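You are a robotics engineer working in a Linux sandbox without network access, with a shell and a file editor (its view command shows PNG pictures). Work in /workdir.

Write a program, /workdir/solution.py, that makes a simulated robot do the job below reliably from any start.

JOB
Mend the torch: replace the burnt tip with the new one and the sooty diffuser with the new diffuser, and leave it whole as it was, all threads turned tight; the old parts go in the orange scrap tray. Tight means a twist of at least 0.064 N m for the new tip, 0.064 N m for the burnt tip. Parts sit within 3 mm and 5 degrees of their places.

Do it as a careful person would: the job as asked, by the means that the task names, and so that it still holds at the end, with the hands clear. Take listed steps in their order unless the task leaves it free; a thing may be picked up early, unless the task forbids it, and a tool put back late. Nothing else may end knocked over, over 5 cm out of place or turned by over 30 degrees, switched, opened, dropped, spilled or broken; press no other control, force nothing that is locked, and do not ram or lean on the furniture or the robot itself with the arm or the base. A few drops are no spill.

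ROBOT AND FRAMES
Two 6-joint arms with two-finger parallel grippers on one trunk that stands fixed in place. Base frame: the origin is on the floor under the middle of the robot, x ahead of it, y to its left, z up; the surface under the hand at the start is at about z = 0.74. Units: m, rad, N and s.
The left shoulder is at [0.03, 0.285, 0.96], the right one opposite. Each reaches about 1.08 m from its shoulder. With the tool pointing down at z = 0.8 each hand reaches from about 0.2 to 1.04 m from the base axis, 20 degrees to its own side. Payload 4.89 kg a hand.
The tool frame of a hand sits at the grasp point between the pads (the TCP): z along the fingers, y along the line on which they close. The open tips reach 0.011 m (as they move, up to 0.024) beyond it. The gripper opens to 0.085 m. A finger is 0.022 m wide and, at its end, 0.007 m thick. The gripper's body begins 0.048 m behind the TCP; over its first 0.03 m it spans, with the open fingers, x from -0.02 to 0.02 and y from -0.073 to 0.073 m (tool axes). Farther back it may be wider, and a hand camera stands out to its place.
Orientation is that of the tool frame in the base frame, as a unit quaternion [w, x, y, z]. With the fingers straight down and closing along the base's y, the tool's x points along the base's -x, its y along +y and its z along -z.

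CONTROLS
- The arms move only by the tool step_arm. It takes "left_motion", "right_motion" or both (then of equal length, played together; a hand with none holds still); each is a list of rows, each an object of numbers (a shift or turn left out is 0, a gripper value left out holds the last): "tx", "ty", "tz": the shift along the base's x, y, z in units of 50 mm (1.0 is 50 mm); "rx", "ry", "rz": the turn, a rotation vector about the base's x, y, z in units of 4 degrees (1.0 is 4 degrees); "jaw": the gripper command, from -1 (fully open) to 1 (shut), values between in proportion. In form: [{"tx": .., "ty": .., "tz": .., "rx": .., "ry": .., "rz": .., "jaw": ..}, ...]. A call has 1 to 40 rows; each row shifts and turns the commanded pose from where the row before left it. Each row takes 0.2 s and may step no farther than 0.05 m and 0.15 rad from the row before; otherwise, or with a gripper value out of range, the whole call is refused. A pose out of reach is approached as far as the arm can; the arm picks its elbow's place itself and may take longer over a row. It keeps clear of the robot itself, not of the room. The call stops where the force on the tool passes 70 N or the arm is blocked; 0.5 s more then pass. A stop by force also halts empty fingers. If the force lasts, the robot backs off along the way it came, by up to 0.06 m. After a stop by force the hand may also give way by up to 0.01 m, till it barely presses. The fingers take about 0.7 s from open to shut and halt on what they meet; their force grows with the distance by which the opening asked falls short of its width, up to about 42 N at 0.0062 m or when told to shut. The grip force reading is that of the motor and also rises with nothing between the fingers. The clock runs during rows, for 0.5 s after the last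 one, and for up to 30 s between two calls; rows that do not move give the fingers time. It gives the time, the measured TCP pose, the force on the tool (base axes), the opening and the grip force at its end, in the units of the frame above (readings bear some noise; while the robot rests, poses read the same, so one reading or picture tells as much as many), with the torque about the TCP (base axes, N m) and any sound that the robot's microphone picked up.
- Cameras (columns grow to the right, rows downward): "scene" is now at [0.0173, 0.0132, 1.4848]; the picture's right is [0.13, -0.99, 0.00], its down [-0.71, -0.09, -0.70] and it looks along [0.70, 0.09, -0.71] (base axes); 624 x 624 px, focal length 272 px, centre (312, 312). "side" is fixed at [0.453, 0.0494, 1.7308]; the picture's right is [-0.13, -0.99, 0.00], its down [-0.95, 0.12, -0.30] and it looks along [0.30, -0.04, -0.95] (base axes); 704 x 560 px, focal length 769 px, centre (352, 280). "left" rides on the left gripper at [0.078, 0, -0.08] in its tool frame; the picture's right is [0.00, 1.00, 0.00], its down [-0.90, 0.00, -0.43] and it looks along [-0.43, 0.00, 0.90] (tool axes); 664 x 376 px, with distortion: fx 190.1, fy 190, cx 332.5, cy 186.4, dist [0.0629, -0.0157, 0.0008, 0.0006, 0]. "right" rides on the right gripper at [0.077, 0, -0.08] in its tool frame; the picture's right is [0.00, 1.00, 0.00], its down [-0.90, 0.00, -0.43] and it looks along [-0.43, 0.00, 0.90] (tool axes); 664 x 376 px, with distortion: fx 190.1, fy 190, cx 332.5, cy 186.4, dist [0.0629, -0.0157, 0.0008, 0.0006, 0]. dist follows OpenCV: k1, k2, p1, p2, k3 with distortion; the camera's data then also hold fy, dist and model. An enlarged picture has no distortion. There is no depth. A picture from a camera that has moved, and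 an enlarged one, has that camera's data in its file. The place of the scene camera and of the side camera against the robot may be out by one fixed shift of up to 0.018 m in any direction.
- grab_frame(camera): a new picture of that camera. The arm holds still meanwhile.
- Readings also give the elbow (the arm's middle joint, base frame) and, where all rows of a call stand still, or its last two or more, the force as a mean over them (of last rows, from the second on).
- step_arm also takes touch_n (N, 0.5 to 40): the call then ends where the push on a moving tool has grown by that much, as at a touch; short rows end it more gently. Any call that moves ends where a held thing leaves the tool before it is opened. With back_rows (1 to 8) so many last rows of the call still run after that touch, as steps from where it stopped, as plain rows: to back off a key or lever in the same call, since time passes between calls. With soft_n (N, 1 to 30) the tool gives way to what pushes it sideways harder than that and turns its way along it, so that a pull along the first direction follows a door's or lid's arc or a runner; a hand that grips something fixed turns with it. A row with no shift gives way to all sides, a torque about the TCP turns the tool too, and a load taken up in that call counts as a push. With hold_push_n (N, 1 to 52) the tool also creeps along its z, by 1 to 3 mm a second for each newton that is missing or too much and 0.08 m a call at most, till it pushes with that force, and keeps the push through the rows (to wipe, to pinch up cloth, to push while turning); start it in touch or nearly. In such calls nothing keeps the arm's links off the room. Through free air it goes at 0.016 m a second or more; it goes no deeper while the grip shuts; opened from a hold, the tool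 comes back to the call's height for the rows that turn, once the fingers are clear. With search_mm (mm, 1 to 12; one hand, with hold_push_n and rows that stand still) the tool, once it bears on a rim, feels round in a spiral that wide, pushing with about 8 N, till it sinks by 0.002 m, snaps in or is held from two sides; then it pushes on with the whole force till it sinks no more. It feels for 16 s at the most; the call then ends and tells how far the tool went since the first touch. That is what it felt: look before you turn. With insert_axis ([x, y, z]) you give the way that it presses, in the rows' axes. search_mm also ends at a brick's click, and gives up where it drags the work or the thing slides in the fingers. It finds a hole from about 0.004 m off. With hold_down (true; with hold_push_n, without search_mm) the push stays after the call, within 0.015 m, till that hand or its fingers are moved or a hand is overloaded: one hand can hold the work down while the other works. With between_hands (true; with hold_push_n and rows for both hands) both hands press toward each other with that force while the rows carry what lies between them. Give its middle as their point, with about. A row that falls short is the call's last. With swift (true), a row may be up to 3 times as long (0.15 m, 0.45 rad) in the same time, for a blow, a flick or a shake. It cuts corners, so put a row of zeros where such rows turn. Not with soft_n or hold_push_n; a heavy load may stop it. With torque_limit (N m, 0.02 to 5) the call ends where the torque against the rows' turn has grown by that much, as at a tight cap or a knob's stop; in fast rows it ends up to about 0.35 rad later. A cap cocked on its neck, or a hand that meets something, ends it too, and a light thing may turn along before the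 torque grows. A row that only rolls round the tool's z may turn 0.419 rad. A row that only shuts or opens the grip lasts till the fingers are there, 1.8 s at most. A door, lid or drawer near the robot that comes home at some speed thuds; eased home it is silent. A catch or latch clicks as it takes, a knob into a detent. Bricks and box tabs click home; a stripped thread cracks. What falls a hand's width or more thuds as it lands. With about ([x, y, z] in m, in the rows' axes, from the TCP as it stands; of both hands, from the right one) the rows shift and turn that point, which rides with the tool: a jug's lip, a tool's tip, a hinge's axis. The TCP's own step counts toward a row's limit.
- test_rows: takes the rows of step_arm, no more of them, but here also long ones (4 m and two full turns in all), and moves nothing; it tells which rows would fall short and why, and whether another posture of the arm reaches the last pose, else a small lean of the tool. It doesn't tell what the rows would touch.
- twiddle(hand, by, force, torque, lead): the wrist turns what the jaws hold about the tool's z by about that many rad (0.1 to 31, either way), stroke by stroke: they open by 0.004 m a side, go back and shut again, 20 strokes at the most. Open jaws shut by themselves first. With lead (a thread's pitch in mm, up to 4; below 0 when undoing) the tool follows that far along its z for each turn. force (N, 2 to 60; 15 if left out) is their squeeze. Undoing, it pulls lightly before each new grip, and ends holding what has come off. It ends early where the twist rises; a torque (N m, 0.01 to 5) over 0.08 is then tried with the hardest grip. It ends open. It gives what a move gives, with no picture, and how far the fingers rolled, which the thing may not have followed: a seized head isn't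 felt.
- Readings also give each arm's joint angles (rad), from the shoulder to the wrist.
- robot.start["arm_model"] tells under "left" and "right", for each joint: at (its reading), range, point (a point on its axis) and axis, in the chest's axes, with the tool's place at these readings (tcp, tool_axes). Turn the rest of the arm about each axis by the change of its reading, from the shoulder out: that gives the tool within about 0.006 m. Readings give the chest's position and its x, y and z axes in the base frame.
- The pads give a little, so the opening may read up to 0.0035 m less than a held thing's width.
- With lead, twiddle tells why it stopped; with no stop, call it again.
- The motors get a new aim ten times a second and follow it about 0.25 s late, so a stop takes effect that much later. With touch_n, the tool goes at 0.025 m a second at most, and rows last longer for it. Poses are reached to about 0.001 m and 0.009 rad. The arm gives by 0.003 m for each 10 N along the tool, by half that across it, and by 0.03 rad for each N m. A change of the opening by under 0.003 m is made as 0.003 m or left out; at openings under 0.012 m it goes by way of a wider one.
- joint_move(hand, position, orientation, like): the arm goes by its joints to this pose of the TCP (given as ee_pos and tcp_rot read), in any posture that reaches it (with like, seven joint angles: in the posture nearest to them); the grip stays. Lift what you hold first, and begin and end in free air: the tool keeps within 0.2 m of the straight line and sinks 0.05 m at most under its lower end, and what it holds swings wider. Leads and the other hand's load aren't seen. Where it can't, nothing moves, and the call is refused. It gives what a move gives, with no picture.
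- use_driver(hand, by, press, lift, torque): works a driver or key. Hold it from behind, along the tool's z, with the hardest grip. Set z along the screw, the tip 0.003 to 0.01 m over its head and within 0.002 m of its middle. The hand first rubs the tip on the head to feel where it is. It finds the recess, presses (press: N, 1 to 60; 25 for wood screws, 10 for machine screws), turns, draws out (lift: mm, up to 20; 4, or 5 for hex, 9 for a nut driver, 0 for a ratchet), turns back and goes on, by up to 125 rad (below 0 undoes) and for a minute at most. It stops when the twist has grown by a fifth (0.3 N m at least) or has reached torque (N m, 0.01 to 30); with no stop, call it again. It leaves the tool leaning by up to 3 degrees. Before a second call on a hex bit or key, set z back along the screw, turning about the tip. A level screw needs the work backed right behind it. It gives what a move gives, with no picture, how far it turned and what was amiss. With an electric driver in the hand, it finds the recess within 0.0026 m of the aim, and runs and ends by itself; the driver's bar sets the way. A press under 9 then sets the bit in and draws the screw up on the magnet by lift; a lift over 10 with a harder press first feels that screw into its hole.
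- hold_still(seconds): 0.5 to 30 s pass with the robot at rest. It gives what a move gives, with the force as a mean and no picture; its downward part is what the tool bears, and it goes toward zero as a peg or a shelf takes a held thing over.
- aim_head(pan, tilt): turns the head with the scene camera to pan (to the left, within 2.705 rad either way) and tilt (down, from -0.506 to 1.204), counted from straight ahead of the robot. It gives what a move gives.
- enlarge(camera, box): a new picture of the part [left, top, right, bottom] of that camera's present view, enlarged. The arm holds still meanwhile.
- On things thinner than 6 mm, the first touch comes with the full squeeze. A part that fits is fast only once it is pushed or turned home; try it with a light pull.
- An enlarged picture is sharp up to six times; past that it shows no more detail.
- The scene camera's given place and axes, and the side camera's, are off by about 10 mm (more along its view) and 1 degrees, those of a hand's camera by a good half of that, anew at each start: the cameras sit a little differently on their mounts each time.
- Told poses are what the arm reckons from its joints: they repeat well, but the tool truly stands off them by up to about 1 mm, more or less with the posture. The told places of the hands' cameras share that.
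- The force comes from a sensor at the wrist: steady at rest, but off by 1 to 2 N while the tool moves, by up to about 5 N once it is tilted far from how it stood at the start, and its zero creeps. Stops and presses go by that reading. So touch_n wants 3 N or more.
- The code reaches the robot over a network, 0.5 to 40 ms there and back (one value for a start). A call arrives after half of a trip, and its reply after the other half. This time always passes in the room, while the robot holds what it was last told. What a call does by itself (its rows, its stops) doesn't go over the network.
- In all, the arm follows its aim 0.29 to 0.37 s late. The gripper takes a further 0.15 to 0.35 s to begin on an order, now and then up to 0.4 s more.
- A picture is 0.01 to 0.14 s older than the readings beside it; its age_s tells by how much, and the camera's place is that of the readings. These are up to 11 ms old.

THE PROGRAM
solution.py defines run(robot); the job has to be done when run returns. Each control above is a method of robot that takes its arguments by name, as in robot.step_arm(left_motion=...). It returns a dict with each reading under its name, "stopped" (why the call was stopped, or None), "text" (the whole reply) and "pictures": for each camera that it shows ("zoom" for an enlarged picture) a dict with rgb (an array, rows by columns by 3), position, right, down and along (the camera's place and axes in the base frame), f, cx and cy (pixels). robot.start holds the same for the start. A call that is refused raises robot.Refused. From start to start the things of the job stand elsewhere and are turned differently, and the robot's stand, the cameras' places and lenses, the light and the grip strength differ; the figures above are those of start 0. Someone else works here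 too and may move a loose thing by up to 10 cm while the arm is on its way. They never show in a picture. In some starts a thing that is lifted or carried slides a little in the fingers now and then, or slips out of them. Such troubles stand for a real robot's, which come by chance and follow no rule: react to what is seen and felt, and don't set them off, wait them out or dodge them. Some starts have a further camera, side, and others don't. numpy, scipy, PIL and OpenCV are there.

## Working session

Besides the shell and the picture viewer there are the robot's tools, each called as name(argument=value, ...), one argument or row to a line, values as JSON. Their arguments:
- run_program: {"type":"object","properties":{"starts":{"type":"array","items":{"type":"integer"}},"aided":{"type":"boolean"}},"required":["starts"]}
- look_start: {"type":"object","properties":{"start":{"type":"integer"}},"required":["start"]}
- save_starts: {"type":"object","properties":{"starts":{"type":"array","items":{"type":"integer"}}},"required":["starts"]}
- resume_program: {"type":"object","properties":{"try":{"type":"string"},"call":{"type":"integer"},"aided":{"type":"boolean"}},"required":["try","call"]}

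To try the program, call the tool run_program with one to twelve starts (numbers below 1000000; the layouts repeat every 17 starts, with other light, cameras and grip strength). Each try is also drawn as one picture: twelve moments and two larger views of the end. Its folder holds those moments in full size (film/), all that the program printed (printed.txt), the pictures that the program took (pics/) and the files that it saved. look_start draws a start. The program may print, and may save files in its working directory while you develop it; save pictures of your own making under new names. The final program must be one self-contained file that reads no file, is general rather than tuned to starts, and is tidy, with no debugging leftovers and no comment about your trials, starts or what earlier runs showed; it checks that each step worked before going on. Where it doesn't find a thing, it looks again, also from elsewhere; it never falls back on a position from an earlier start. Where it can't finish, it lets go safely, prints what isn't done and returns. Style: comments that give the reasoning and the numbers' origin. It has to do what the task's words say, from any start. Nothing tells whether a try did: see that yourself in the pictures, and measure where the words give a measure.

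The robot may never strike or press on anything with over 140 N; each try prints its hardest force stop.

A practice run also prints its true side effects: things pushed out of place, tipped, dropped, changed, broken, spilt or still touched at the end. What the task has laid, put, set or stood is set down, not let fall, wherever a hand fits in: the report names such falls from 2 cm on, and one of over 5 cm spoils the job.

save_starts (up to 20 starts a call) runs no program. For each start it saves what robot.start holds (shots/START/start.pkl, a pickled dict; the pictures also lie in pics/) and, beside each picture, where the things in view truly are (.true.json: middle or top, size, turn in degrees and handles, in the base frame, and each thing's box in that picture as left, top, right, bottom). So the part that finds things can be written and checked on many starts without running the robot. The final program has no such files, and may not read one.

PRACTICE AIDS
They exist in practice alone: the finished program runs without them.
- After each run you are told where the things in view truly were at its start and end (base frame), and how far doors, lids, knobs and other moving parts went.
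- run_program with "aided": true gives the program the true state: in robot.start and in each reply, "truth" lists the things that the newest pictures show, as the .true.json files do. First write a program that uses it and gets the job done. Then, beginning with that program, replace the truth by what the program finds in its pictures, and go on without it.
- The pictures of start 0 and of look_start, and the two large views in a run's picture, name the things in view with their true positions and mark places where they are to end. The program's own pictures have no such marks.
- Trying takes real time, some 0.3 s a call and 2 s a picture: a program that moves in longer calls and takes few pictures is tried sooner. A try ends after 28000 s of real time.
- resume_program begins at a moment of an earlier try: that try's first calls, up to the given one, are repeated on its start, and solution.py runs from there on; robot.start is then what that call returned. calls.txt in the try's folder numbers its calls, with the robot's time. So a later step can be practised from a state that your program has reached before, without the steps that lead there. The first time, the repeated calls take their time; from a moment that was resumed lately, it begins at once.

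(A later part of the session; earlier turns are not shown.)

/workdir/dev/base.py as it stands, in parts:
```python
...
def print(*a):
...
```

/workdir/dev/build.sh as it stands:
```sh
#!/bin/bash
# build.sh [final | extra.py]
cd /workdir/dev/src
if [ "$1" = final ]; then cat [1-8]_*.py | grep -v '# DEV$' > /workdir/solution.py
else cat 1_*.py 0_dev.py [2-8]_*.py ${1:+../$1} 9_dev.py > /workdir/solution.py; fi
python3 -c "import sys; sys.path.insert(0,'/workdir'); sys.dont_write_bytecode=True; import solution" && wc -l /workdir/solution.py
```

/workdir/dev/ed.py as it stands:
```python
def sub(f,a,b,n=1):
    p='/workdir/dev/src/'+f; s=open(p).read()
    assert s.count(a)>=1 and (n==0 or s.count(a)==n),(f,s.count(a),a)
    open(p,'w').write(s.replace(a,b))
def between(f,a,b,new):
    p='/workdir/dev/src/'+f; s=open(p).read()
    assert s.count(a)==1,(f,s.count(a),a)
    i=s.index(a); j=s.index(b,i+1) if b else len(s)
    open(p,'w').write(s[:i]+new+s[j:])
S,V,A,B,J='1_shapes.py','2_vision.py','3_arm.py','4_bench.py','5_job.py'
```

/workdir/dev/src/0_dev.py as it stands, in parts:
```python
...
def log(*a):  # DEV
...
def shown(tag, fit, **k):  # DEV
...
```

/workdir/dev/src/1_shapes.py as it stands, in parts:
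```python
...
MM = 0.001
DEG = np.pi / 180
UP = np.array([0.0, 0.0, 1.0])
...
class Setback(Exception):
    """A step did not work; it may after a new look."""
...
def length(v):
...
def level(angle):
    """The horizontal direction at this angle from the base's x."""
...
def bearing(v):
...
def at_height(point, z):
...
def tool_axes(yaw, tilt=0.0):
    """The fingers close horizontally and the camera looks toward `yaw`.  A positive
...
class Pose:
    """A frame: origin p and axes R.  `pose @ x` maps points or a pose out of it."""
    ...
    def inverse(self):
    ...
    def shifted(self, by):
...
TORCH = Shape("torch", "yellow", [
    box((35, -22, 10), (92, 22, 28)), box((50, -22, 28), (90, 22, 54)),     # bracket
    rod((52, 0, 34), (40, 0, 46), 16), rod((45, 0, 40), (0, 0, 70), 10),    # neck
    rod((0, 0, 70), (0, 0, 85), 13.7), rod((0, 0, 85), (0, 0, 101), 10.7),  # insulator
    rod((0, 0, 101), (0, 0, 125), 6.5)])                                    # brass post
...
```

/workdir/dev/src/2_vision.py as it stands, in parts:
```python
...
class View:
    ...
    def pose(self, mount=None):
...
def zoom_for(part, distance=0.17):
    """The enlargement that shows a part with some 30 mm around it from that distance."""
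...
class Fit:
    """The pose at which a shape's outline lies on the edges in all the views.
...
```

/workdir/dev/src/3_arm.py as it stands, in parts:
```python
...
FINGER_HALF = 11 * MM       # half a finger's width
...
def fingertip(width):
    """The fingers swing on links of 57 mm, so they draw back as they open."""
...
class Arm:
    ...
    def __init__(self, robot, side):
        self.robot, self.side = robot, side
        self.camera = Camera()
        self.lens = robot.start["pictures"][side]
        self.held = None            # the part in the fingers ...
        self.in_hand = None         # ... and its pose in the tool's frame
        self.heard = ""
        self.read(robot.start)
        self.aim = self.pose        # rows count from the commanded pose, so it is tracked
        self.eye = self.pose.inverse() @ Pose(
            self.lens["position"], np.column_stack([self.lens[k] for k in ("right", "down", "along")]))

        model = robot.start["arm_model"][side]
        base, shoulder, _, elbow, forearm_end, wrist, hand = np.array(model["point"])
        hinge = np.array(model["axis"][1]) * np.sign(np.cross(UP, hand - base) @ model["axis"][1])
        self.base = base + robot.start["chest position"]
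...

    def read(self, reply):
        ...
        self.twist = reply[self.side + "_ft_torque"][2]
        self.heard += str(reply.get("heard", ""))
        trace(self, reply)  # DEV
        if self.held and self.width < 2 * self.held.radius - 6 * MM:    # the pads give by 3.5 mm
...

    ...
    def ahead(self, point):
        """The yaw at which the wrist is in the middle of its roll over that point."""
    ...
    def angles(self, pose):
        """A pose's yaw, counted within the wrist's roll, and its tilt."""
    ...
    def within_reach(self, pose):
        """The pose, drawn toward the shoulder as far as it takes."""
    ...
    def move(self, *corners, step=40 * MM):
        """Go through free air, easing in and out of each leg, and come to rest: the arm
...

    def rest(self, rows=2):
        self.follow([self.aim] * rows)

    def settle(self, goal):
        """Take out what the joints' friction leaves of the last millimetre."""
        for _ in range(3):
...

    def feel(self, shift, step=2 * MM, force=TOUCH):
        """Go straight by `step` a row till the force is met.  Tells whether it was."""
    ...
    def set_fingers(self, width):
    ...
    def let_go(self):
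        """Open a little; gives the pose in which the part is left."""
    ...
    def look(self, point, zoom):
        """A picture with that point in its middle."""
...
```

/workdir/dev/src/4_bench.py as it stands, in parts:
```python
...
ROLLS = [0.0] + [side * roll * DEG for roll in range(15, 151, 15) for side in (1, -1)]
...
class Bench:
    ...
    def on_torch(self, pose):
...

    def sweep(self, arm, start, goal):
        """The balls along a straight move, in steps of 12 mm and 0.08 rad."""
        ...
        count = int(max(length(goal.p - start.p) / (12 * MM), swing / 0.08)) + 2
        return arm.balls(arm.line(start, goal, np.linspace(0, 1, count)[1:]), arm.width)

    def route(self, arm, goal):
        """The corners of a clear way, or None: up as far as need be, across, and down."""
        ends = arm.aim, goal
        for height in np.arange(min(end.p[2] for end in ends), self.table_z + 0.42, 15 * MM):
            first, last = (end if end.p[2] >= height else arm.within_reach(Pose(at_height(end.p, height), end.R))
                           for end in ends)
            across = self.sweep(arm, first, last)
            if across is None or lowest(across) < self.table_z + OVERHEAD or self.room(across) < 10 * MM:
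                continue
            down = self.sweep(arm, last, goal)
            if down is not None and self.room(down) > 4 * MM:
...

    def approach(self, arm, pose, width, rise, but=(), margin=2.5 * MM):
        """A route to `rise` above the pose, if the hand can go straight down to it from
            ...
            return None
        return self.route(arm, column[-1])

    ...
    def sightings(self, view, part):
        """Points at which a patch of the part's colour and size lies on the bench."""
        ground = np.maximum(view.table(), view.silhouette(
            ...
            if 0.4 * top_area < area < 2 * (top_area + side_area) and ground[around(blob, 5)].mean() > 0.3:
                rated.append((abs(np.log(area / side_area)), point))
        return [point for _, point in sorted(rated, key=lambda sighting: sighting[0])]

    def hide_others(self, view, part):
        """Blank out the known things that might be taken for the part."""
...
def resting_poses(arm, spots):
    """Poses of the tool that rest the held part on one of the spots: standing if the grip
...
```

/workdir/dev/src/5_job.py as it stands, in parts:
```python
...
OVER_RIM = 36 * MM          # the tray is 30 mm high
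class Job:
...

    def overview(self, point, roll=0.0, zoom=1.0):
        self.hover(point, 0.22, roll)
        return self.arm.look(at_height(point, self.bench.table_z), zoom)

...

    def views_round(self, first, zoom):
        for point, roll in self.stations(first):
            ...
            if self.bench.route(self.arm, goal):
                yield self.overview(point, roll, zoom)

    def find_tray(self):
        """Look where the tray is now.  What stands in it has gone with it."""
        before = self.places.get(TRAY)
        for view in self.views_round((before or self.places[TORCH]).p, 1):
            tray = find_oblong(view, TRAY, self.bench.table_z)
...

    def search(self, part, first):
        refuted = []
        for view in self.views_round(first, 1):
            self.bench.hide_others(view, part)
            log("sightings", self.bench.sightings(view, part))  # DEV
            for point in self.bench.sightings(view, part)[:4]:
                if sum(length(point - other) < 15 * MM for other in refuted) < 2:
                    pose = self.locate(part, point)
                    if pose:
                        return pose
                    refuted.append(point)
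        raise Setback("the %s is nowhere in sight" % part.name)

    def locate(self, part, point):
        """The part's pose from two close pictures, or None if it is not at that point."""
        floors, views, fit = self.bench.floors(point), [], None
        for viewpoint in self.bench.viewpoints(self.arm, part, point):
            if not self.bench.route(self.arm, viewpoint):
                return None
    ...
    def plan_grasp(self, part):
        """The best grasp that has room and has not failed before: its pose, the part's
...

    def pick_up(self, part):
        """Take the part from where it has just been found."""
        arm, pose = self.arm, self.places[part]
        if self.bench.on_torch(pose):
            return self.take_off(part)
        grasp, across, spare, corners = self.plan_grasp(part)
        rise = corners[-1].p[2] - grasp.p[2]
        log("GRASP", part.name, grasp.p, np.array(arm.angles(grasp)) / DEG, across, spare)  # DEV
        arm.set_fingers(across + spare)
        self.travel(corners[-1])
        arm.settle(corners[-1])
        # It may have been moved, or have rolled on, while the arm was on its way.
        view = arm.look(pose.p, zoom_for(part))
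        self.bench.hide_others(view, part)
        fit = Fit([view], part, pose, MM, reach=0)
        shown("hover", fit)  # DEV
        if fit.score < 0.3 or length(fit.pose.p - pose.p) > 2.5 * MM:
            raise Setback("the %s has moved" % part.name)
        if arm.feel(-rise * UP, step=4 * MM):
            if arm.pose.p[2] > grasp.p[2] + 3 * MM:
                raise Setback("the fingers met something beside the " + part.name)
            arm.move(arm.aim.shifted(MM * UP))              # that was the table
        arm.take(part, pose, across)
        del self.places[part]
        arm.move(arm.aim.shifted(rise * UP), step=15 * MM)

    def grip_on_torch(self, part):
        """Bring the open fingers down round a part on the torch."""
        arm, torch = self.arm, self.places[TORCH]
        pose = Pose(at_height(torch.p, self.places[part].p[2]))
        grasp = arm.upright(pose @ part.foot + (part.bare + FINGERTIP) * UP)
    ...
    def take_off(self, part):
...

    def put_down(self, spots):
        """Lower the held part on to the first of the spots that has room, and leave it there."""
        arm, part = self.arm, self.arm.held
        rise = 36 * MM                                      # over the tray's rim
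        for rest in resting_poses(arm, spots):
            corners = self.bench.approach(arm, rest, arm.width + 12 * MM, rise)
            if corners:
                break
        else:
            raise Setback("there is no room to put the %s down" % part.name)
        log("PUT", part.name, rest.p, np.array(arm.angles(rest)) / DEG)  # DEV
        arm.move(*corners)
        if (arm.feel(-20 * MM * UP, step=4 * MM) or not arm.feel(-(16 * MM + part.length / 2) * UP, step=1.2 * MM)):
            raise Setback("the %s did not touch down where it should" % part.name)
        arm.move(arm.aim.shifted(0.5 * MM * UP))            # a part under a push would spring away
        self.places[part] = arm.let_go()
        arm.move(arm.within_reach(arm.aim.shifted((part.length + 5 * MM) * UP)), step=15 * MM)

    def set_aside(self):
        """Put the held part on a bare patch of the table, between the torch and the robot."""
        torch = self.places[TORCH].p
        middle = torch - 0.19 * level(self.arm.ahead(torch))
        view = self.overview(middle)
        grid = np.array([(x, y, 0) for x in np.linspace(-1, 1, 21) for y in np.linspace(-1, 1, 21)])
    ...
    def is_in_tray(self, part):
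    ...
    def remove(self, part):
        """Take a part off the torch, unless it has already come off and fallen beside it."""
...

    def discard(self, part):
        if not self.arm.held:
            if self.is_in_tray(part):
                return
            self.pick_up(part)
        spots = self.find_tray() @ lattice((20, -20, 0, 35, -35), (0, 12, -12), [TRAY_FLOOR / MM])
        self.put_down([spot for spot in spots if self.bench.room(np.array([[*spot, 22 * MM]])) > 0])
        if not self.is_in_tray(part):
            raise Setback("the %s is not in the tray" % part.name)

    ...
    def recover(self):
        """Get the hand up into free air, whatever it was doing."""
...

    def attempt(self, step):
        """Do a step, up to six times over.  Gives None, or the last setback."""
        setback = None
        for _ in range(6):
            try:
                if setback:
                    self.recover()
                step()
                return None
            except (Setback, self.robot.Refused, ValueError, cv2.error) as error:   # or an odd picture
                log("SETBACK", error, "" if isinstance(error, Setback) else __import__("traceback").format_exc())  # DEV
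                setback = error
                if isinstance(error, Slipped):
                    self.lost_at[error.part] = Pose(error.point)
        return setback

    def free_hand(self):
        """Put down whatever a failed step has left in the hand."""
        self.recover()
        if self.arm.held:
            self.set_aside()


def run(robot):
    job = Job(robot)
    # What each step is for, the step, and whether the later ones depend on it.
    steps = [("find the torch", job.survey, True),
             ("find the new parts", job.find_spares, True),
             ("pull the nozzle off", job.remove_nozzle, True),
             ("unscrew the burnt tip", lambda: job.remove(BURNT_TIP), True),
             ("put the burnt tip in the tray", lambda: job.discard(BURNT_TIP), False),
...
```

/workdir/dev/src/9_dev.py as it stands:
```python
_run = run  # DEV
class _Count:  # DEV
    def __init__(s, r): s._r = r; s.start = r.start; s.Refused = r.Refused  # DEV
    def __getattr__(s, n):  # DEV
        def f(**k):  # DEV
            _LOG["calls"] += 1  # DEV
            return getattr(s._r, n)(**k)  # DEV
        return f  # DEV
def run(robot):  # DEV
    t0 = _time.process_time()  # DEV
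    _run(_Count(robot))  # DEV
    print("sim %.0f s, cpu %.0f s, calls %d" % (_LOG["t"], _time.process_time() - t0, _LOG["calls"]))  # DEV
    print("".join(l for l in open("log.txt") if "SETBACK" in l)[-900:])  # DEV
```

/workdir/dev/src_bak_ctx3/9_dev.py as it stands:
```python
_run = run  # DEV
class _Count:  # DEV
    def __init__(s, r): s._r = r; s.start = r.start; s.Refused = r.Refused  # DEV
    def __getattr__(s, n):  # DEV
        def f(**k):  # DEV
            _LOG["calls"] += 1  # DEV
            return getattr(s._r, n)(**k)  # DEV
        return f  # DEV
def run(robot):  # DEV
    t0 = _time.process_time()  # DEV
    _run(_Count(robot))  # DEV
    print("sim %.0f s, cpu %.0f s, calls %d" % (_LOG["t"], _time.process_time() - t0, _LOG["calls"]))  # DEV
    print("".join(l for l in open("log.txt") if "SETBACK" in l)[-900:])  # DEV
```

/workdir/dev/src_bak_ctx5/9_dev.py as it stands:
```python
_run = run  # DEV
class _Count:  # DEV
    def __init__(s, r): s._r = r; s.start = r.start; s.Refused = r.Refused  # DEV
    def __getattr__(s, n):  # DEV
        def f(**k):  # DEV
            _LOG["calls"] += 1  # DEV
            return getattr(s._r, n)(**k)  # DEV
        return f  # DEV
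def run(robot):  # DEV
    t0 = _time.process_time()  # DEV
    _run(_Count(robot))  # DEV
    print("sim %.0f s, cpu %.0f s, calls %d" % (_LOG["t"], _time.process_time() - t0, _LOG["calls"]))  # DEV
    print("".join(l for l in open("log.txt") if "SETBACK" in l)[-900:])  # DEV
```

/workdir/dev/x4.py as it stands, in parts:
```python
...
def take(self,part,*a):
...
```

```bash
cd /workdir/dev && cat > e.py <<'EOF'
from ed import *
between(B,'    diameter, heading = 2 * part.radius','def standing_tilt','''    diameter, heading = 2 * part.radius, bearing(pose.axis)
    if abs(pose.axis[2]) > 0.7:
        point, depth = pose.p + (part.bare + 10 * MM - part.length / 2) * UP, 10 * MM
        tilts = (0, 15, -15, 30, -30, -45) if pose.axis[2] > 0 else (30, -60, 0)
        options = [(arm.ahead(point) + roll, tilt, diameter) for tilt in tilts for roll in ROLLS]
    else:
        point, depth = pose @ (part.foot + part.waist * UP), min(part.radius - MM, 10 * MM)
        options = [(heading + np.pi, 30, diameter), (heading, -60, diameter)]
        options += [(heading + quarters * np.pi / 2, tilt, across)
                    for both, across in (((2, 0), diameter), ((1, 3), part.length))
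                    for tilt in (0, 10, -10, 20, -20, 30, -30, -45, -60) for quarters in both]
    middle = at_height(pose.p, point[2])
    core = middle + np.outer((-0.2, 0, 0.2), part.length * pose.axis)      # the pads must cover some of it
    for aside, (yaw, tilt, across) in itertools.product((0, 4, -4, 7, -7, 9.5, -9.5, 15, -15), options):
        # The fingertips go `depth` below `point`.  A tilted pad holds with its lowest
        # corner, so that `point` lies `inset` from the pad's side.
        sin, cos = abs(np.sin(tilt * DEG)), np.cos(tilt * DEG)
        inset = depth / max(2 * sin, depth / FINGER_HALF)
        on_pad = np.sign(tilt) * (FINGER_HALF - inset), 0, fingertip(across) - (depth - inset * sin) / cos
        axes = tool_axes(yaw, tilt * DEG)
        grasp = Pose((point if across == diameter else middle) - axes @ on_pad + aside * MM * level(yaw), axes)
        x, _, z = (grasp.inverse() @ core).T
        if aside == 0 or np.any((abs(x) < FINGER_HALF - MM) & (z < fingertip(across) - MM)):
            yield grasp, across


''')
EOF
python3 e.py; time python3 t11.py v | head -45
```

```text
('block', 'new diffuser') 19 [18 19]
('block', 'new tip') 12 [11 12]
('block', 'nozzle') 23 [23 23]
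('leaflet', 'new diffuser') 28 [21 28]
('leaflet', 'new tip') 19 [ 9 19]
('leaflet', 'nozzle') 20 [12 20]
('plate', 'new diffuser') 25 [21 25]
('plate', 'new tip') 39 [26 39]
('plate', 'nozzle') 35 [32 35]
('tray', 'new diffuser') 20 [10 20]
('tray', 'new tip') 25 [16 25]
('tray', 'nozzle') 24 [22 24]
('tray-in', 'new diffuser') 10 [ 6 10]
('tray-in', 'new tip') 7 [1 7]
all [0.7451 1.    ] time max 5.167577023999996
('new diffuser', 'tray', False, True) 4 [0.623 0.179 0.75 ] -6
('new tip', 'tray-in', False, True) 12 [0.6   0.177 0.75 ] 68
('new diffuser', 'tray', False, True) 16 [0.569 0.147 0.75 ] 8
('new tip', 'leaflet', False, True) 18 [0.887 0.184 0.746] -19
('new diffuser', 'tray-in', False, True) 22 [0.695 0.15  0.754] 140
('nozzle', 'plate', False, True) 26 [0.808 0.12  0.754] -163
('new diffuser', 'leaflet', False, True) 28 [0.944 0.153 0.75 ] -84
('new diffuser', 'tray', False, True) 40 [0.716 0.114 0.75 ] -28
('new tip', 'tray-in', False, True) 45 [0.741 0.118 0.75 ] -83
('new tip', 'leaflet', False, True) 51 [ 0.857 -0.098  0.746] 87
('nozzle', 'leaflet', False, True) 53 [0.987 0.116 0.754] -84
('new diffuser', 'tray-in', False, True) 58 [0.643 0.143 0.754] 88
('nozzle', 'leaflet', False, True) 59 [ 0.788 -0.092  0.754] -103
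('new tip', 'leaflet', False, True) 60 [0.925 0.044 0.746] -162
('new diffuser', 'plate', False, True) 64 [0.838 0.077 0.75 ] 24
('new tip', 'tray', False, True) 66 [0.798 0.176 0.746] 26
('nozzle', 'leaflet', False, True) 68 [0.859 0.204 0.754] -111
('new tip', 'leaflet', False, True) 69 [0.925 0.032 0.746] -97
('new diffuser', 'plate', False, True) 70 [ 0.888 -0.062  0.75 ] 165
('new diffuser', 'tray', False, True) 73 [0.829 0.208 0.75 ] 57
('nozzle', 'leaflet', False, True) 74 [ 0.974 -0.125  0.754] -117
('new tip', 'leaflet', False, True) 75 [0.942 0.151 0.746] -79
('new tip', 'tray', False, True) 87 [0.728 0.129 0.746] 106
('new diffuser', 'tray', False, True) 94 [0.725 0.183 0.75 ] 110
('new tip', 'plate', False, True) 96 [0.804 0.06  0.746] -163
('new tip', 'leaflet', False, True) 99 [ 0.893 -0.114  0.746] -86
('new diffuser', 'tray-in', False, True) 100 [0.745 0.17  0.754] -179
('new tip', 'tray', False, True) 105 [0.746 0.24  0.746] 35
('new diffuser', 'block', False, True) 106 [ 0.754 -0.253  0.75 ] 44
('new diffuser', 'tray', False, True) 112 [0.684 0.128 0.75 ] -72
real	3m3.927s
user	5m34.778s
sys	0m0.665s
```

```bash
cd /workdir/dev && cat > e.py <<'EOF'
from ed import *
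between(J,'    def pick_up(self, part):','    def grip_on_torch','''    def pick_up(self, part):
        """Take the part from where it has just been found."""
        arm, pose = self.arm, self.places[part]
        if self.bench.on_torch(pose):
            self.take_off(part)
            return
        grasp, across, opening, corners = self.plan_grasp(part)
        rise = corners[-1].p - grasp.p
        log("GRASP", part.name, grasp.p, np.array(arm.angles(grasp)) / DEG, across, opening, (grasp.inverse() @ pose.p) * 1e3)  # DEV
        arm.set_fingers(opening)
        arm.move(*corners)
        arm.settle(corners[-1])
        # It may have been moved, or have rolled on, while the arm was on its way.
        view = arm.look(pose.p, zoom_for(part))
        self.bench.hide_others(view, part)
        fit = Fit([view], part, pose, MM, reach=0)
        shown("hover", fit)  # DEV
        if fit.score < 0.3 or length(fit.pose.p - pose.p) > 2.5 * MM:
            raise Setback("the %s has moved" % part.name)
        self.failed_grasps.append(grasp)                    # unless it holds
        if arm.feel(-rise, step=4 * MM):
            if arm.pose.p[2] > grasp.p[2] + 3 * MM:
                raise Setback("the fingers met something beside the " + part.name)
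            arm.move(arm.aim.shifted(MM * UP))              # that was the table
        arm.take(part, pose, across)
        del self.places[part]
        self.failed_grasps.clear()
        arm.move(arm.aim.shifted(rise), step=15 * MM)

''')
between(J,'    def put_down(self, spots):','    def set_aside','''    def put_down(self, spots):
        """Lower the held part on to the first of the spots that has room, and leave it there."""
        arm, part = self.arm, self.arm.held
        for rest in resting_poses(arm, spots):
            corners = self.bench.approach(arm, rest, arm.width + 12 * MM, OVER_RIM)
            if corners:
                break
        else:
            raise Setback("there is no room to put the %s down" % part.name)
        log("PUT", part.name, rest.p, np.array(arm.angles(rest)) / DEG)  # DEV
        arm.move(*corners)
        if arm.feel(-20 * MM * UP, step=4 * MM):
            # Either it has slid that far, or a new look will show something in the way.
            arm.in_hand = arm.in_hand.shifted((rest.p - arm.pose.p) @ arm.pose.R)
            raise Setback("the %s touched down too early" % part.name)
        if not arm.feel(-(2 * OVER_RIM - 20 * MM) * UP, step=1.2 * MM):
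            raise Setback("the %s did not touch down" % part.name)
        arm.move(arm.aim.shifted(0.5 * MM * UP))            # a part under a push would spring away
        self.places[part] = arm.let_go()
        self.fallen.discard(part)
        arm.move(arm.within_reach(arm.aim.shifted(max(part.length + 5 * MM, OVER_RIM) * UP)), step=15 * MM)

''')
between(J,'    def discard(self, part):','        spots = self.find_tray()','''    def discard(self, part):
        if not self.arm.held:
            # A part that fell into the tray lies there anyhow: try once to set it down properly.
            if self.is_in_tray(part):
                if part not in self.fallen:
                    return
                self.fallen.remove(part)
            self.pick_up(part)
''')
between(J,'    def search(self, part, first):','    def locate','''    def search(self, part, first):
        """Look all round and go to see each patch of the part's colour, twice at most."""
        refuted = []
        for view in self.views_round(first):
            self.bench.hide_others(view, part)
            log("sightings", self.bench.sightings(view, part))  # DEV
            for point in self.bench.sightings(view, part)[:4]:
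                if sum(length(point - other) < 15 * MM for other in refuted) < 2:
                    try:
                        pose = self.locate(part, point)
                        if pose:
                            return pose
                    except Setback:     # the robot keeps the arm away from its other one
                        self.recover()
                    refuted.append(point)
        raise Setback("the %s is nowhere in sight" % part.name)

''')
sub(J,'def views_round(self, first, zoom):','def views_round(self, first):')
sub(J,'yield self.overview(point, roll, zoom)','yield self.overview(point, roll)')
sub(J,'self.views_round((before or self.places[TORCH]).p, 1)','self.views_round((before or self.places[TORCH]).p)')
sub(J,'def overview(self, point, roll=0.0, zoom=1.0):','def overview(self, point, roll=0.0):')
sub(J,'return self.arm.look(at_height(point, self.bench.table_z), zoom)','return self.arm.look(at_height(point, self.bench.table_z), 1)')
sub(B,'''                rated.append((abs(np.log(area / side_area)), point))''','''                rated.append((abs(np.log(area / side_area)) + length(point - view.pose().p) / 0.1, point))''')
sub(B,'''        """Points at which a patch of the part's colour and size lies on the bench."""''','''        """Points at which a patch of the part's colour and size lies on the bench; those
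        that are near and just the right size come first."""''')
between(J,'    def attempt(self, step):','def run(robot):','''    def attempt(self, step):
        """Do a step, up to eight times over.  Gives None, or the last setback."""
        setback = None
        for _ in range(8):
            try:
                if setback:
                    self.recover()
                step()
                return None
            except (Setback, self.robot.Refused, ValueError, cv2.error) as error:   # or an odd picture
                log("SETBACK", error, "" if isinstance(error, Setback) else __import__("traceback").format_exc())  # DEV
                print("Setback: %s." % error)
                setback = error
                if isinstance(error, Slipped):
                    self.lost_at[error.part] = Pose(error.point)
                    self.fallen.add(error.part)
        return setback

    def free_hand(self):
        """Put down what a failed step has left in the hand: aside, or else right below."""
        self.recover()
        if self.arm.held:
            try:
                self.set_aside()
            finally:
                if self.arm.held and self.arm.feel(-0.25 * UP):
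                    self.arm.let_go()


''')
# routes are planned for the longest fingers and the widest ones alike
sub(B,'''    def sweep(self, arm, start, goal):''','''    def sweep(self, arm, start, goal, width):''')
sub(B,'''np.linspace(0, 1, count)[1:]), arm.width)''','''np.linspace(0, 1, count)[1:]), width)''')
sub(B,'''    def route(self, arm, goal):''','''    def route(self, arm, goal, width=None):''')
sub(B,'''        ends = arm.aim, goal
''','''        ends, width = (arm.aim, goal), width or arm.width
''')
sub(B,'self.sweep(arm, first, last)','self.sweep(arm, first, last, width)')
sub(B,'self.sweep(arm, last, goal)','self.sweep(arm, last, goal, width)')
sub(B,'return self.route(arm, column[-1])','return self.route(arm, column[-1], width)')
sub(A,'''        self.heard = ""
''','''        self.heard = ""  # DEV
''')
sub(A,'''        self.heard += str(reply.get("heard", ""))
''','''        self.heard += str(reply.get("heard", ""))  # DEV
''')
sub('9_dev.py','''    print("".join(l for l in open("log.txt") if "SETBACK" in l)[-900:])  # DEV
''','')
EOF
python3 e.py; grep -n "\.rest(\|self.force\|arm.force" src/*.py; ./build.sh x4.py
```

```text
src/0_dev.py:16:    log("   .", arm.side[0], arm.pose.p, "yaw %.0f tilt %.1f" % ((bearing(arm.pose.R[:, 1]) - np.pi / 2) / DEG, np.arctan2(-arm.pose.R[2, 0], -arm.pose.R[2, 2]) / DEG), "err", ((arm.pose.p - a.p) * 1e3).round(1), "%.1f" % (length(turn_between(a.R, arm.pose.R)) / DEG), "w %.1f" % (arm.width * 1e3), "F", arm.force.round(1), "Tz", arm.twist, "q7 %.2f" % reply[arm.side + "_joint angles"][6], extra[:300])  # DEV
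src/3_arm.py:74:        self.force = np.array(reply.get(self.side + "_mean force", reply[self.side + "_force"]))
1742 /workdir/solution.py
```

```bash
cd /workdir/dev && cat > e.py <<'EOF'
from ed import *
between(A,'    def rest(self, rows=2):','    def settle','')
sub(A,'''reply[self.side + "_force"]))
''','''reply[self.side + "_force"]))  # DEV
''')
EOF
python3 e.py; ./build.sh x4.py
```

```text
1739 /workdir/solution.py
```

run_program(
  starts=[115,116,120,121,124,125,126,127,128,129,130,135],
  aided=true,
)

```text
start 115: the program ran to its end; ended at 793 s after 317 calls; force stops 0; side effects: none; picture: runs/016_start115/film.png
truly, at the start (base frame, m): new diffuser middle [0.662, 0.02, 0.751], turned -148.0 degrees; new tip middle [0.598, -0.141, 0.758], turned -155.0 degrees; torch nozzle middle [0.784, 0.0, 0.861], turned -90.0 degrees; burnt tip middle [0.784, 0.0, 0.875], turned -90.0 degrees; orange scrap tray top [0.791, 0.195, 0.744], turned -94.0 degrees; orange scrap tray middle [0.791, 0.195, 0.755], turned -94.0 degrees
truly, at the end (base frame, m): new diffuser middle [0.662, 0.02, 0.751], turned -148.0 degrees; new tip middle [0.598, -0.141, 0.758], turned -155.0 degrees; torch nozzle middle [0.786, -0.001, 0.873], turned -91.0 degrees; burnt tip middle [0.784, 0.0, 0.875], turned -90.0 degrees; orange scrap tray top [0.791, 0.195, 0.744], turned -94.0 degrees
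Setback: XX caught again.
Setback: the nozzle slipped out of the fingers.
Setback: the nozzle is nowhere in sight.
Setback: the nozzle is nowhere in sight.
Setback: the nozzle is nowhere in sight.
Setback: the nozzle is nowhere in sight.
Setback: the nozzle is nowhere in sight.
Setback: the nozzle is nowhere in sight.
Not done: pull the nozzle off (the nozzle is nowhere in sight); unscrew the burnt tip; put the burnt tip in the tray; lift the sooty diffuser off; put the sooty diffuser in the tray; slip the new diffuser on; screw the new tip in; press the nozzle on.
sim 793 s, cpu 40 s, calls 317

start 116: the program ran to its end; ended at 1157 s after 423 calls; force stops 0; side effects: tn diffuser old was dropped, not set down; picture: runs/016_start116/film.png
truly, at the start (base frame, m): new diffuser middle [0.698, -0.283, 0.751], turned 171.0 degrees; new tip middle [0.738, -0.25, 0.758], turned 126.0 degrees; torch nozzle middle [0.784, -0.15, 0.861], turned -90.0 degrees; burnt tip middle [0.784, -0.15, 0.875], turned -90.0 degrees; sooty diffuser middle [0.784, -0.15, 0.852], turned -90.0 degrees; orange scrap tray top [0.722, 0.086, 0.744], turned -53.0 degrees
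truly, at the end (base frame, m): new diffuser middle [0.784, -0.15, 0.852], turned -179.0 degrees; new tip middle [0.784, -0.15, 0.875], turned 149.0 degrees; torch nozzle middle [0.784, -0.15, 0.861], turned -64.0 degrees; burnt tip middle [0.71, 0.099, 0.75], turned 44.0 degrees; sooty diffuser middle [0.735, 0.039, 0.755], turned -92.0 degrees; orange scrap tray top [0.722, 0.086, 0.744], turned -53.0 degrees
Setback: the nozzle slipped out of the fingers.
Setback: the burnt tip slipped out of the fingers.
Setback: the sooty diffuser slipped out of the fingers.
Setback: the sooty diffuser is nowhere in sight.
Setback: the sooty diffuser is nowhere in sight.
Setback: the hand cannot get at the sooty diffuser.
Setback: the new diffuser slipped out of the fingers.
Setback: the new tip slipped out of the fingers.
The new tip bore a twist of 0.17 N m.
The torch is mended and the old parts are in the tray.
sim 1157 s, cpu 52 s, calls 423

start 120: the program ran to its end; ended at 855 s after 285 calls; force stops 0; side effects: tn tip old was dropped, not set down; picture: runs/016_start120/film.png
truly, at the start (base frame, m): new diffuser middle [0.714, -0.258, 0.751], turned 155.0 degrees; new tip middle [0.926, -0.3, 0.758], turned -30.0 degrees; torch nozzle middle [0.784, -0.1, 0.861], turned -90.0 degrees; burnt tip middle [0.784, -0.1, 0.875], turned -90.0 degrees; orange scrap tray top [0.722, 0.103, 0.744], turned -67.0 degrees; orange scrap tray middle [0.722, 0.103, 0.755], turned -67.0 degrees
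truly, at the end (base frame, m): new diffuser middle [0.729, -0.109, 0.751], turned 177.0 degrees; new tip middle [0.926, -0.3, 0.758], turned -30.0 degrees; torch nozzle middle [0.708, -0.12, 0.776], turned -94.0 degrees; burnt tip middle [0.732, 0.052, 0.75], turned -64.0 degrees; sooty diffuser middle [0.718, 0.126, 0.753], turned 120.0 degrees; orange scrap tray top [0.723, 0.11, 0.744], turned -64.0 degrees
Setback: the nozzle slipped out of the fingers.
Setback: the burnt tip slipped out of the fingers.
Setback: the burnt tip slipped out of the fingers.
Setback: the hand cannot get at the burnt tip.
Setback: the sooty diffuser slipped out of the fingers.
Setback: the new diffuser slipped out of the fingers.
Setback: the hand cannot get at the new diffuser.
Setback: the hand cannot get at the new diffuser.
Setback: the hand cannot get at the new diffuser.
Setback: the hand cannot get at the new diffuser.
Setback: the hand cannot get at the new diffuser.
Setback: the hand cannot get at the new diffuser.
Setback: the hand cannot get at the new diffuser.
Not done: slip the new diffuser on (the hand cannot get at the new diffuser); screw the new tip in; press the nozzle on.
sim 855 s, cpu 104 s, calls 285

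start 121: the program ran to its end; ended at 1985 s after 743 calls; force stops 0; side effects: tn diffuser old on the floor; picture: runs/016_start121/film.png
truly, at the start (base frame, m): new diffuser middle [0.717, -0.062, 0.751], turned -27.0 degrees; new tip middle [0.925, -0.21, 0.758], turned -43.0 degrees; torch nozzle middle [0.834, -0.05, 0.861], turned -90.0 degrees; burnt tip middle [0.834, -0.05, 0.875], turned -90.0 degrees; orange scrap tray top [0.67, 0.119, 0.744], turned -73.0 degrees; orange scrap tray middle [0.67, 0.119, 0.755], turned -73.0 degrees
truly, at the end (base frame, m): new diffuser middle [0.834, -0.049, 0.852], turned -56.0 degrees; new tip middle [0.834, -0.05, 0.875], turned -65.0 degrees; torch nozzle middle [0.834, -0.05, 0.861], turned 121.0 degrees; burnt tip middle [0.662, 0.142, 0.762], turned -70.0 degrees; sooty diffuser middle [0.082, -0.658, 0.01], turned -50.0 degrees; orange scrap tray top [0.666, 0.124, 0.744], turned -71.0 degrees
Setback: the nozzle slipped out of the fingers.
Setback: the sooty diffuser slipped out of the fingers.
Setback: the sooty diffuser is nowhere in sight.
Setback: the sooty diffuser is nowhere in sight.
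Setback: the sooty diffuser is nowhere in sight.
Setback: the sooty diffuser is nowhere in sight.
Setback: the sooty diffuser is nowhere in sight.
Setback: the sooty diffuser is nowhere in sight.
Setback: the sooty diffuser is nowhere in sight.
Setback: the new diffuser slipped out of the fingers.
Setback: the new tip slipped out of the fingers.
The new tip bore a twist of 0.14 N m.
Setback: the nozzle slipped out of the fingers.
Not done: put the sooty diffuser in the tray (the sooty diffuser is nowhere in sight).
sim 1985 s, cpu 97 s, calls 743

start 124: the program ran to its end; ended at 709 s after 279 calls; force stops 0; side effects: tn tip old was dropped, not set down; picture: runs/016_start124/film.png
truly, at the start (base frame, m): new diffuser middle [0.708, -0.169, 0.751], turned -29.0 degrees; new tip middle [0.822, -0.117, 0.758], turned 30.0 degrees; torch nozzle middle [0.834, 0.0, 0.861], turned -90.0 degrees; burnt tip middle [0.834, 0.0, 0.875], turned -90.0 degrees; orange scrap tray top [0.737, 0.174, 0.744], turned -121.0 degrees; orange scrap tray middle [0.737, 0.174, 0.755], turned -121.0 degrees
truly, at the end (base frame, m): new diffuser middle [0.743, -0.093, 0.75], turned 114.0 degrees; new tip middle [0.833, -0.128, 0.746], turned 30.0 degrees; torch nozzle middle [0.71, -0.048, 0.754], turned -35.0 degrees; burnt tip middle [0.749, 0.191, 0.75], turned 3.0 degrees; sooty diffuser middle [0.729, 0.156, 0.755], turned 179.0 degrees; orange scrap tray top [0.737, 0.174, 0.744], turned -121.0 degrees
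Setback: the nozzle slipped out of the fingers.
Setback: the burnt tip slipped out of the fingers.
Setback: the sooty diffuser slipped out of the fingers.
Setback: the sooty diffuser slipped out of the fingers.
Setback: the new diffuser slipped out of the fingers.
Setback: the fingers met something beside the new diffuser.
Setback: the new diffuser slipped out of the fingers.
Setback: the hand cannot get at the new diffuser.
Setback: the hand cannot get at the new diffuser.
Setback: the hand cannot get at the new diffuser.
Setback: the hand cannot get at the new diffuser.
Setback: the hand cannot get at the new diffuser.
Not done: slip the new diffuser on (the hand cannot get at the new diffuser); screw the new tip in; press the nozzle on.
sim 709 s, cpu 34 s, calls 279

start 125: the program ran to its end; ended at 1882 s after 897 calls; force stops 0; side effects: none; picture: runs/016_start125/film.png
truly, at the start (base frame, m): new diffuser middle [0.686, -0.258, 0.751], turned -171.0 degrees; new tip middle [0.796, -0.296, 0.758], turned 80.0 degrees; torch nozzle middle [0.834, -0.1, 0.861], turned -90.0 degrees; burnt tip middle [0.834, -0.1, 0.875], turned -90.0 degrees; orange scrap tray top [0.789, 0.095, 0.744], turned -70.0 degrees
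truly, at the end (base frame, m): new diffuser middle [0.834, -0.1, 0.852], turned -160.0 degrees; new tip middle [0.648, -0.096, 0.746], turned -43.0 degrees; torch nozzle middle [0.648, -0.169, 0.776], turned -93.0 degrees; burnt tip middle [0.783, 0.111, 0.75], turned -167.0 degrees; sooty diffuser middle [0.809, 0.078, 0.755], turned -94.0 degrees; orange scrap tray top [0.789, 0.095, 0.744], turned -70.0 degrees
Setback: XX caught again.
Setback: the nozzle touched down too early.
Setback: the burnt tip slipped out of the fingers.
Setback: the sooty diffuser slipped out of the fingers.
Setback: the new tip slipped out of the fingers.
Setback: the new tip slipped out of the fingers.
Setback: the new tip does not sit straight in the fingers.
Setback: the new tip does not sit straight in the fingers.
Setback: the new tip does not sit straight in the fingers.
Setback: the new tip does not sit straight in the fingers.
Setback: the new tip does not sit straight in the fingers.
Setback: the new tip does not sit straight in the fingers.
Not done: screw the new tip in (the new tip does not sit straight in the fingers); press the nozzle on.
sim 1882 s, cpu 65 s, calls 897

start 126: the program ran to its end; ended at 1154 s after 442 calls; force stops 0; side effects: none; picture: runs/016_start126/film.png
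truly, at the start (base frame, m): new diffuser middle [0.807, -0.136, 0.751], turned -172.0 degrees; new tip middle [0.675, -0.105, 0.758], turned -107.0 degrees; torch nozzle middle [0.784, -0.05, 0.861], turned -90.0 degrees; burnt tip middle [0.784, -0.05, 0.875], turned -90.0 degrees; orange scrap tray top [0.682, 0.174, 0.744], turned -109.0 degrees; orange scrap tray middle [0.682, 0.174, 0.755], turned -109.0 degrees
truly, at the end (base frame, m): new diffuser middle [0.784, -0.05, 0.852], turned 163.0 degrees; new tip middle [0.784, -0.05, 0.875], turned 113.0 degrees; torch nozzle middle [0.784, -0.05, 0.861], turned -85.0 degrees; burnt tip middle [0.691, 0.196, 0.75], turned -39.0 degrees; sooty diffuser middle [0.667, 0.162, 0.755], turned 60.0 degrees; orange scrap tray top [0.684, 0.179, 0.744], turned -107.0 degrees
Setback: the nozzle slipped out of the fingers.
Setback: the burnt tip slipped out of the fingers.
Setback: the sooty diffuser slipped out of the fingers.
Setback: the sooty diffuser slipped out of the fingers.
Setback: the sooty diffuser is nowhere in sight.
Setback: XX caught again.
Setback: the new tip slipped out of the fingers.
The new tip bore a twist of 0.16 N m.
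The torch is mended and the old parts are in the tray.
sim 1154 s, cpu 41 s, calls 442

start 127: the program ran to its end; ended at 965 s after 364 calls; force stops 0; side effects: tn tip old was dropped, not set down; tn diffuser old was dropped, not set down; picture: runs/016_start127/film.png
truly, at the start (base frame, m): new diffuser middle [0.623, -0.23, 0.751], turned -22.0 degrees; new tip middle [0.691, -0.297, 0.746], turned -71.0 degrees; torch nozzle middle [0.684, -0.05, 0.861], turned -90.0 degrees; burnt tip middle [0.684, -0.05, 0.875], turned -90.0 degrees; orange scrap tray top [0.628, 0.165, 0.744], turned -52.0 degrees; orange scrap tray middle [0.628, 0.165, 0.755], turned -52.0 degrees
truly, at the end (base frame, m): new diffuser middle [0.684, -0.05, 0.852], turned -7.0 degrees; new tip middle [0.684, -0.05, 0.875], turned 143.0 degrees; torch nozzle middle [0.684, -0.05, 0.861], turned -58.0 degrees; burnt tip middle [0.619, 0.18, 0.762], turned -93.0 degrees; sooty diffuser middle [0.643, 0.148, 0.755], turned -11.0 degrees; orange scrap tray top [0.628, 0.165, 0.744], turned -52.0 degrees
Setback: the nozzle slipped out of the fingers.
Setback: the burnt tip slipped out of the fingers.
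Setback: the sooty diffuser slipped out of the fingers.
Setback: the sooty diffuser slipped out of the fingers.
Setback: the new tip has moved.
Setback: the new tip slipped out of the fingers.
The new tip bore a twist of 0.15 N m.
Setback: the nozzle slipped out of the fingers.
The torch is mended and the old parts are in the tray.
sim 965 s, cpu 27 s, calls 364

start 128: the program ran to its end; ended at 1568 s after 607 calls; force stops 0; side effects: tn tip old was dropped, not set down; picture: runs/016_start128/film.png
truly, at the start (base frame, m): new diffuser middle [0.686, 0.036, 0.751], turned 132.0 degrees; new tip middle [0.686, -0.16, 0.758], turned -47.0 degrees; torch nozzle middle [0.784, 0.0, 0.861], turned -90.0 degrees; burnt tip middle [0.784, 0.0, 0.875], turned -90.0 degrees; orange scrap tray top [0.639, 0.214, 0.744], turned -63.0 degrees; orange scrap tray middle [0.639, 0.214, 0.755], turned -63.0 degrees
truly, at the end (base frame, m): new diffuser middle [0.784, 0.0, 0.852], turned 120.0 degrees; new tip middle [0.784, 0.0, 0.875], turned -37.0 degrees; torch nozzle middle [0.784, 0.0, 0.861], turned -90.0 degrees; burnt tip middle [0.642, 0.16, 0.75], turned 135.0 degrees; sooty diffuser middle [0.647, 0.259, 0.753], turned 53.0 degrees; orange scrap tray top [0.635, 0.221, 0.744], turned -59.0 degrees
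Setback: the nozzle slipped out of the fingers.
Setback: the burnt tip slipped out of the fingers.
Setback: the burnt tip slipped out of the fingers.
Setback: the fingers did not close on the burnt tip.
Setback: the sooty diffuser slipped out of the fingers.
Setback: the sooty diffuser is nowhere in sight.
Setback: the sooty diffuser is nowhere in sight.
Setback: the sooty diffuser is nowhere in sight.
Setback: the sooty diffuser is nowhere in sight.
Setback: the sooty diffuser is nowhere in sight.
Setback: the sooty diffuser is nowhere in sight.
Setback: the sooty diffuser is nowhere in sight.
Setback: the new diffuser slipped out of the fingers.
The new tip bore a twist of 0.10 N m.
Not done: put the sooty diffuser in the tray (the sooty diffuser is nowhere in sight).
sim 1568 s, cpu 78 s, calls 607

start 129: the program ran to its end; ended at 821 s after 285 calls; force stops 0; side effects: none; picture: runs/016_start129/film.png
truly, at the start (base frame, m): new diffuser middle [0.792, -0.146, 0.751], turned -32.0 degrees; new tip middle [0.892, -0.149, 0.758], turned 95.0 degrees; torch nozzle middle [0.834, -0.05, 0.861], turned -90.0 degrees; burnt tip middle [0.834, -0.05, 0.875], turned -90.0 degrees; sooty diffuser middle [0.834, -0.05, 0.852], turned -90.0 degrees; orange scrap tray top [0.737, 0.088, 0.744], turned -114.0 degrees; orange scrap tray middle [0.737, 0.088, 0.755], turned -114.0 degrees
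truly, at the end (base frame, m): new diffuser middle [0.834, -0.05, 0.852], turned -27.0 degrees; new tip middle [0.834, -0.05, 0.875], turned 100.0 degrees; torch nozzle middle [0.834, -0.05, 0.861], turned -87.0 degrees; burnt tip middle [0.746, 0.105, 0.762], turned -77.0 degrees; sooty diffuser middle [0.73, 0.07, 0.755], turned -75.0 degrees; orange scrap tray top [0.737, 0.088, 0.744], turned -114.0 degrees
Setback: the nozzle slipped out of the fingers.
Setback: the sooty diffuser slipped out of the fingers.
The new tip bore a twist of 0.14 N m.
Setback: the nozzle slipped out of the fingers.
Setback: the nozzle slipped out of the fingers.
Setback: the nozzle slipped out of the fingers.
The torch is mended and the old parts are in the tray.
sim 821 s, cpu 19 s, calls 285

start 130: the program ran to its end; ended at 785 s after 286 calls; force stops 0; side effects: tn tip old was dropped, not set down; picture: runs/016_start130/film.png
truly, at the start (base frame, m): new diffuser middle [0.677, -0.071, 0.751], turned -160.0 degrees; new tip middle [0.814, -0.115, 0.758], turned 131.0 degrees; torch nozzle middle [0.784, -0.05, 0.861], turned -90.0 degrees; burnt tip middle [0.784, -0.05, 0.875], turned -90.0 degrees; orange scrap tray top [0.701, 0.142, 0.744], turned -85.0 degrees; orange scrap tray middle [0.701, 0.142, 0.755], turned -85.0 degrees
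truly, at the end (base frame, m): new diffuser middle [0.784, -0.05, 0.852], turned -123.0 degrees; new tip middle [0.784, -0.05, 0.875], turned -108.0 degrees; torch nozzle middle [0.784, -0.05, 0.861], turned -89.0 degrees; burnt tip middle [0.703, 0.162, 0.762], turned -95.0 degrees; sooty diffuser middle [0.706, 0.123, 0.755], turned -75.0 degrees; orange scrap tray top [0.701, 0.142, 0.744], turned -85.0 degrees
Setback: XX caught again.
Setback: the nozzle touched down too early.
Setback: the burnt tip slipped out of the fingers.
Setback: the new diffuser slipped out of the fingers.
Setback: the new tip slipped out of the fingers.
The new tip bore a twist of 0.13 N m.
The torch is mended and the old parts are in the tray.
sim 785 s, cpu 20 s, calls 286

start 135: the program ran to its end; ended at 2015 s after 937 calls; force stops 0; side effects: none; picture: runs/016_start135/film.png
truly, at the start (base frame, m): new diffuser middle [0.528, -0.057, 0.751], turned 95.0 degrees; new tip middle [0.722, -0.035, 0.768], turned -128.0 degrees; torch nozzle middle [0.684, -0.05, 0.861], turned -90.0 degrees; burnt tip middle [0.684, -0.05, 0.875], turned -90.0 degrees; orange scrap tray top [0.611, 0.218, 0.744], turned -118.0 degrees; orange scrap tray middle [0.611, 0.218, 0.755], turned -118.0 degrees
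truly, at the end (base frame, m): new diffuser middle [0.684, -0.05, 0.852], turned 91.0 degrees; new tip middle [0.506, -0.066, 0.746], turned 130.0 degrees; torch nozzle middle [0.506, -0.141, 0.776], turned -92.0 degrees; burnt tip middle [0.62, 0.235, 0.75], turned 130.0 degrees; sooty diffuser middle [0.613, 0.194, 0.755], turned 114.0 degrees; orange scrap tray top [0.611, 0.218, 0.744], turned -118.0 degrees
Setback: the burnt tip slipped out of the fingers.
Setback: the sooty diffuser slipped out of the fingers.
Setback: the new tip slipped out of the fingers.
Setback: the new tip slipped out of the fingers.
Setback: the new tip does not sit straight in the fingers.
Setback: the new tip does not sit straight in the fingers.
Setback: the new tip does not sit straight in the fingers.
Setback: the new tip does not sit straight in the fingers.
Setback: the new tip does not sit straight in the fingers.
Setback: the new tip does not sit straight in the fingers.
Not done: screw the new tip in (the new tip does not sit straight in the fingers); press the nozzle on.
sim 2015 s, cpu 78 s, calls 937
```

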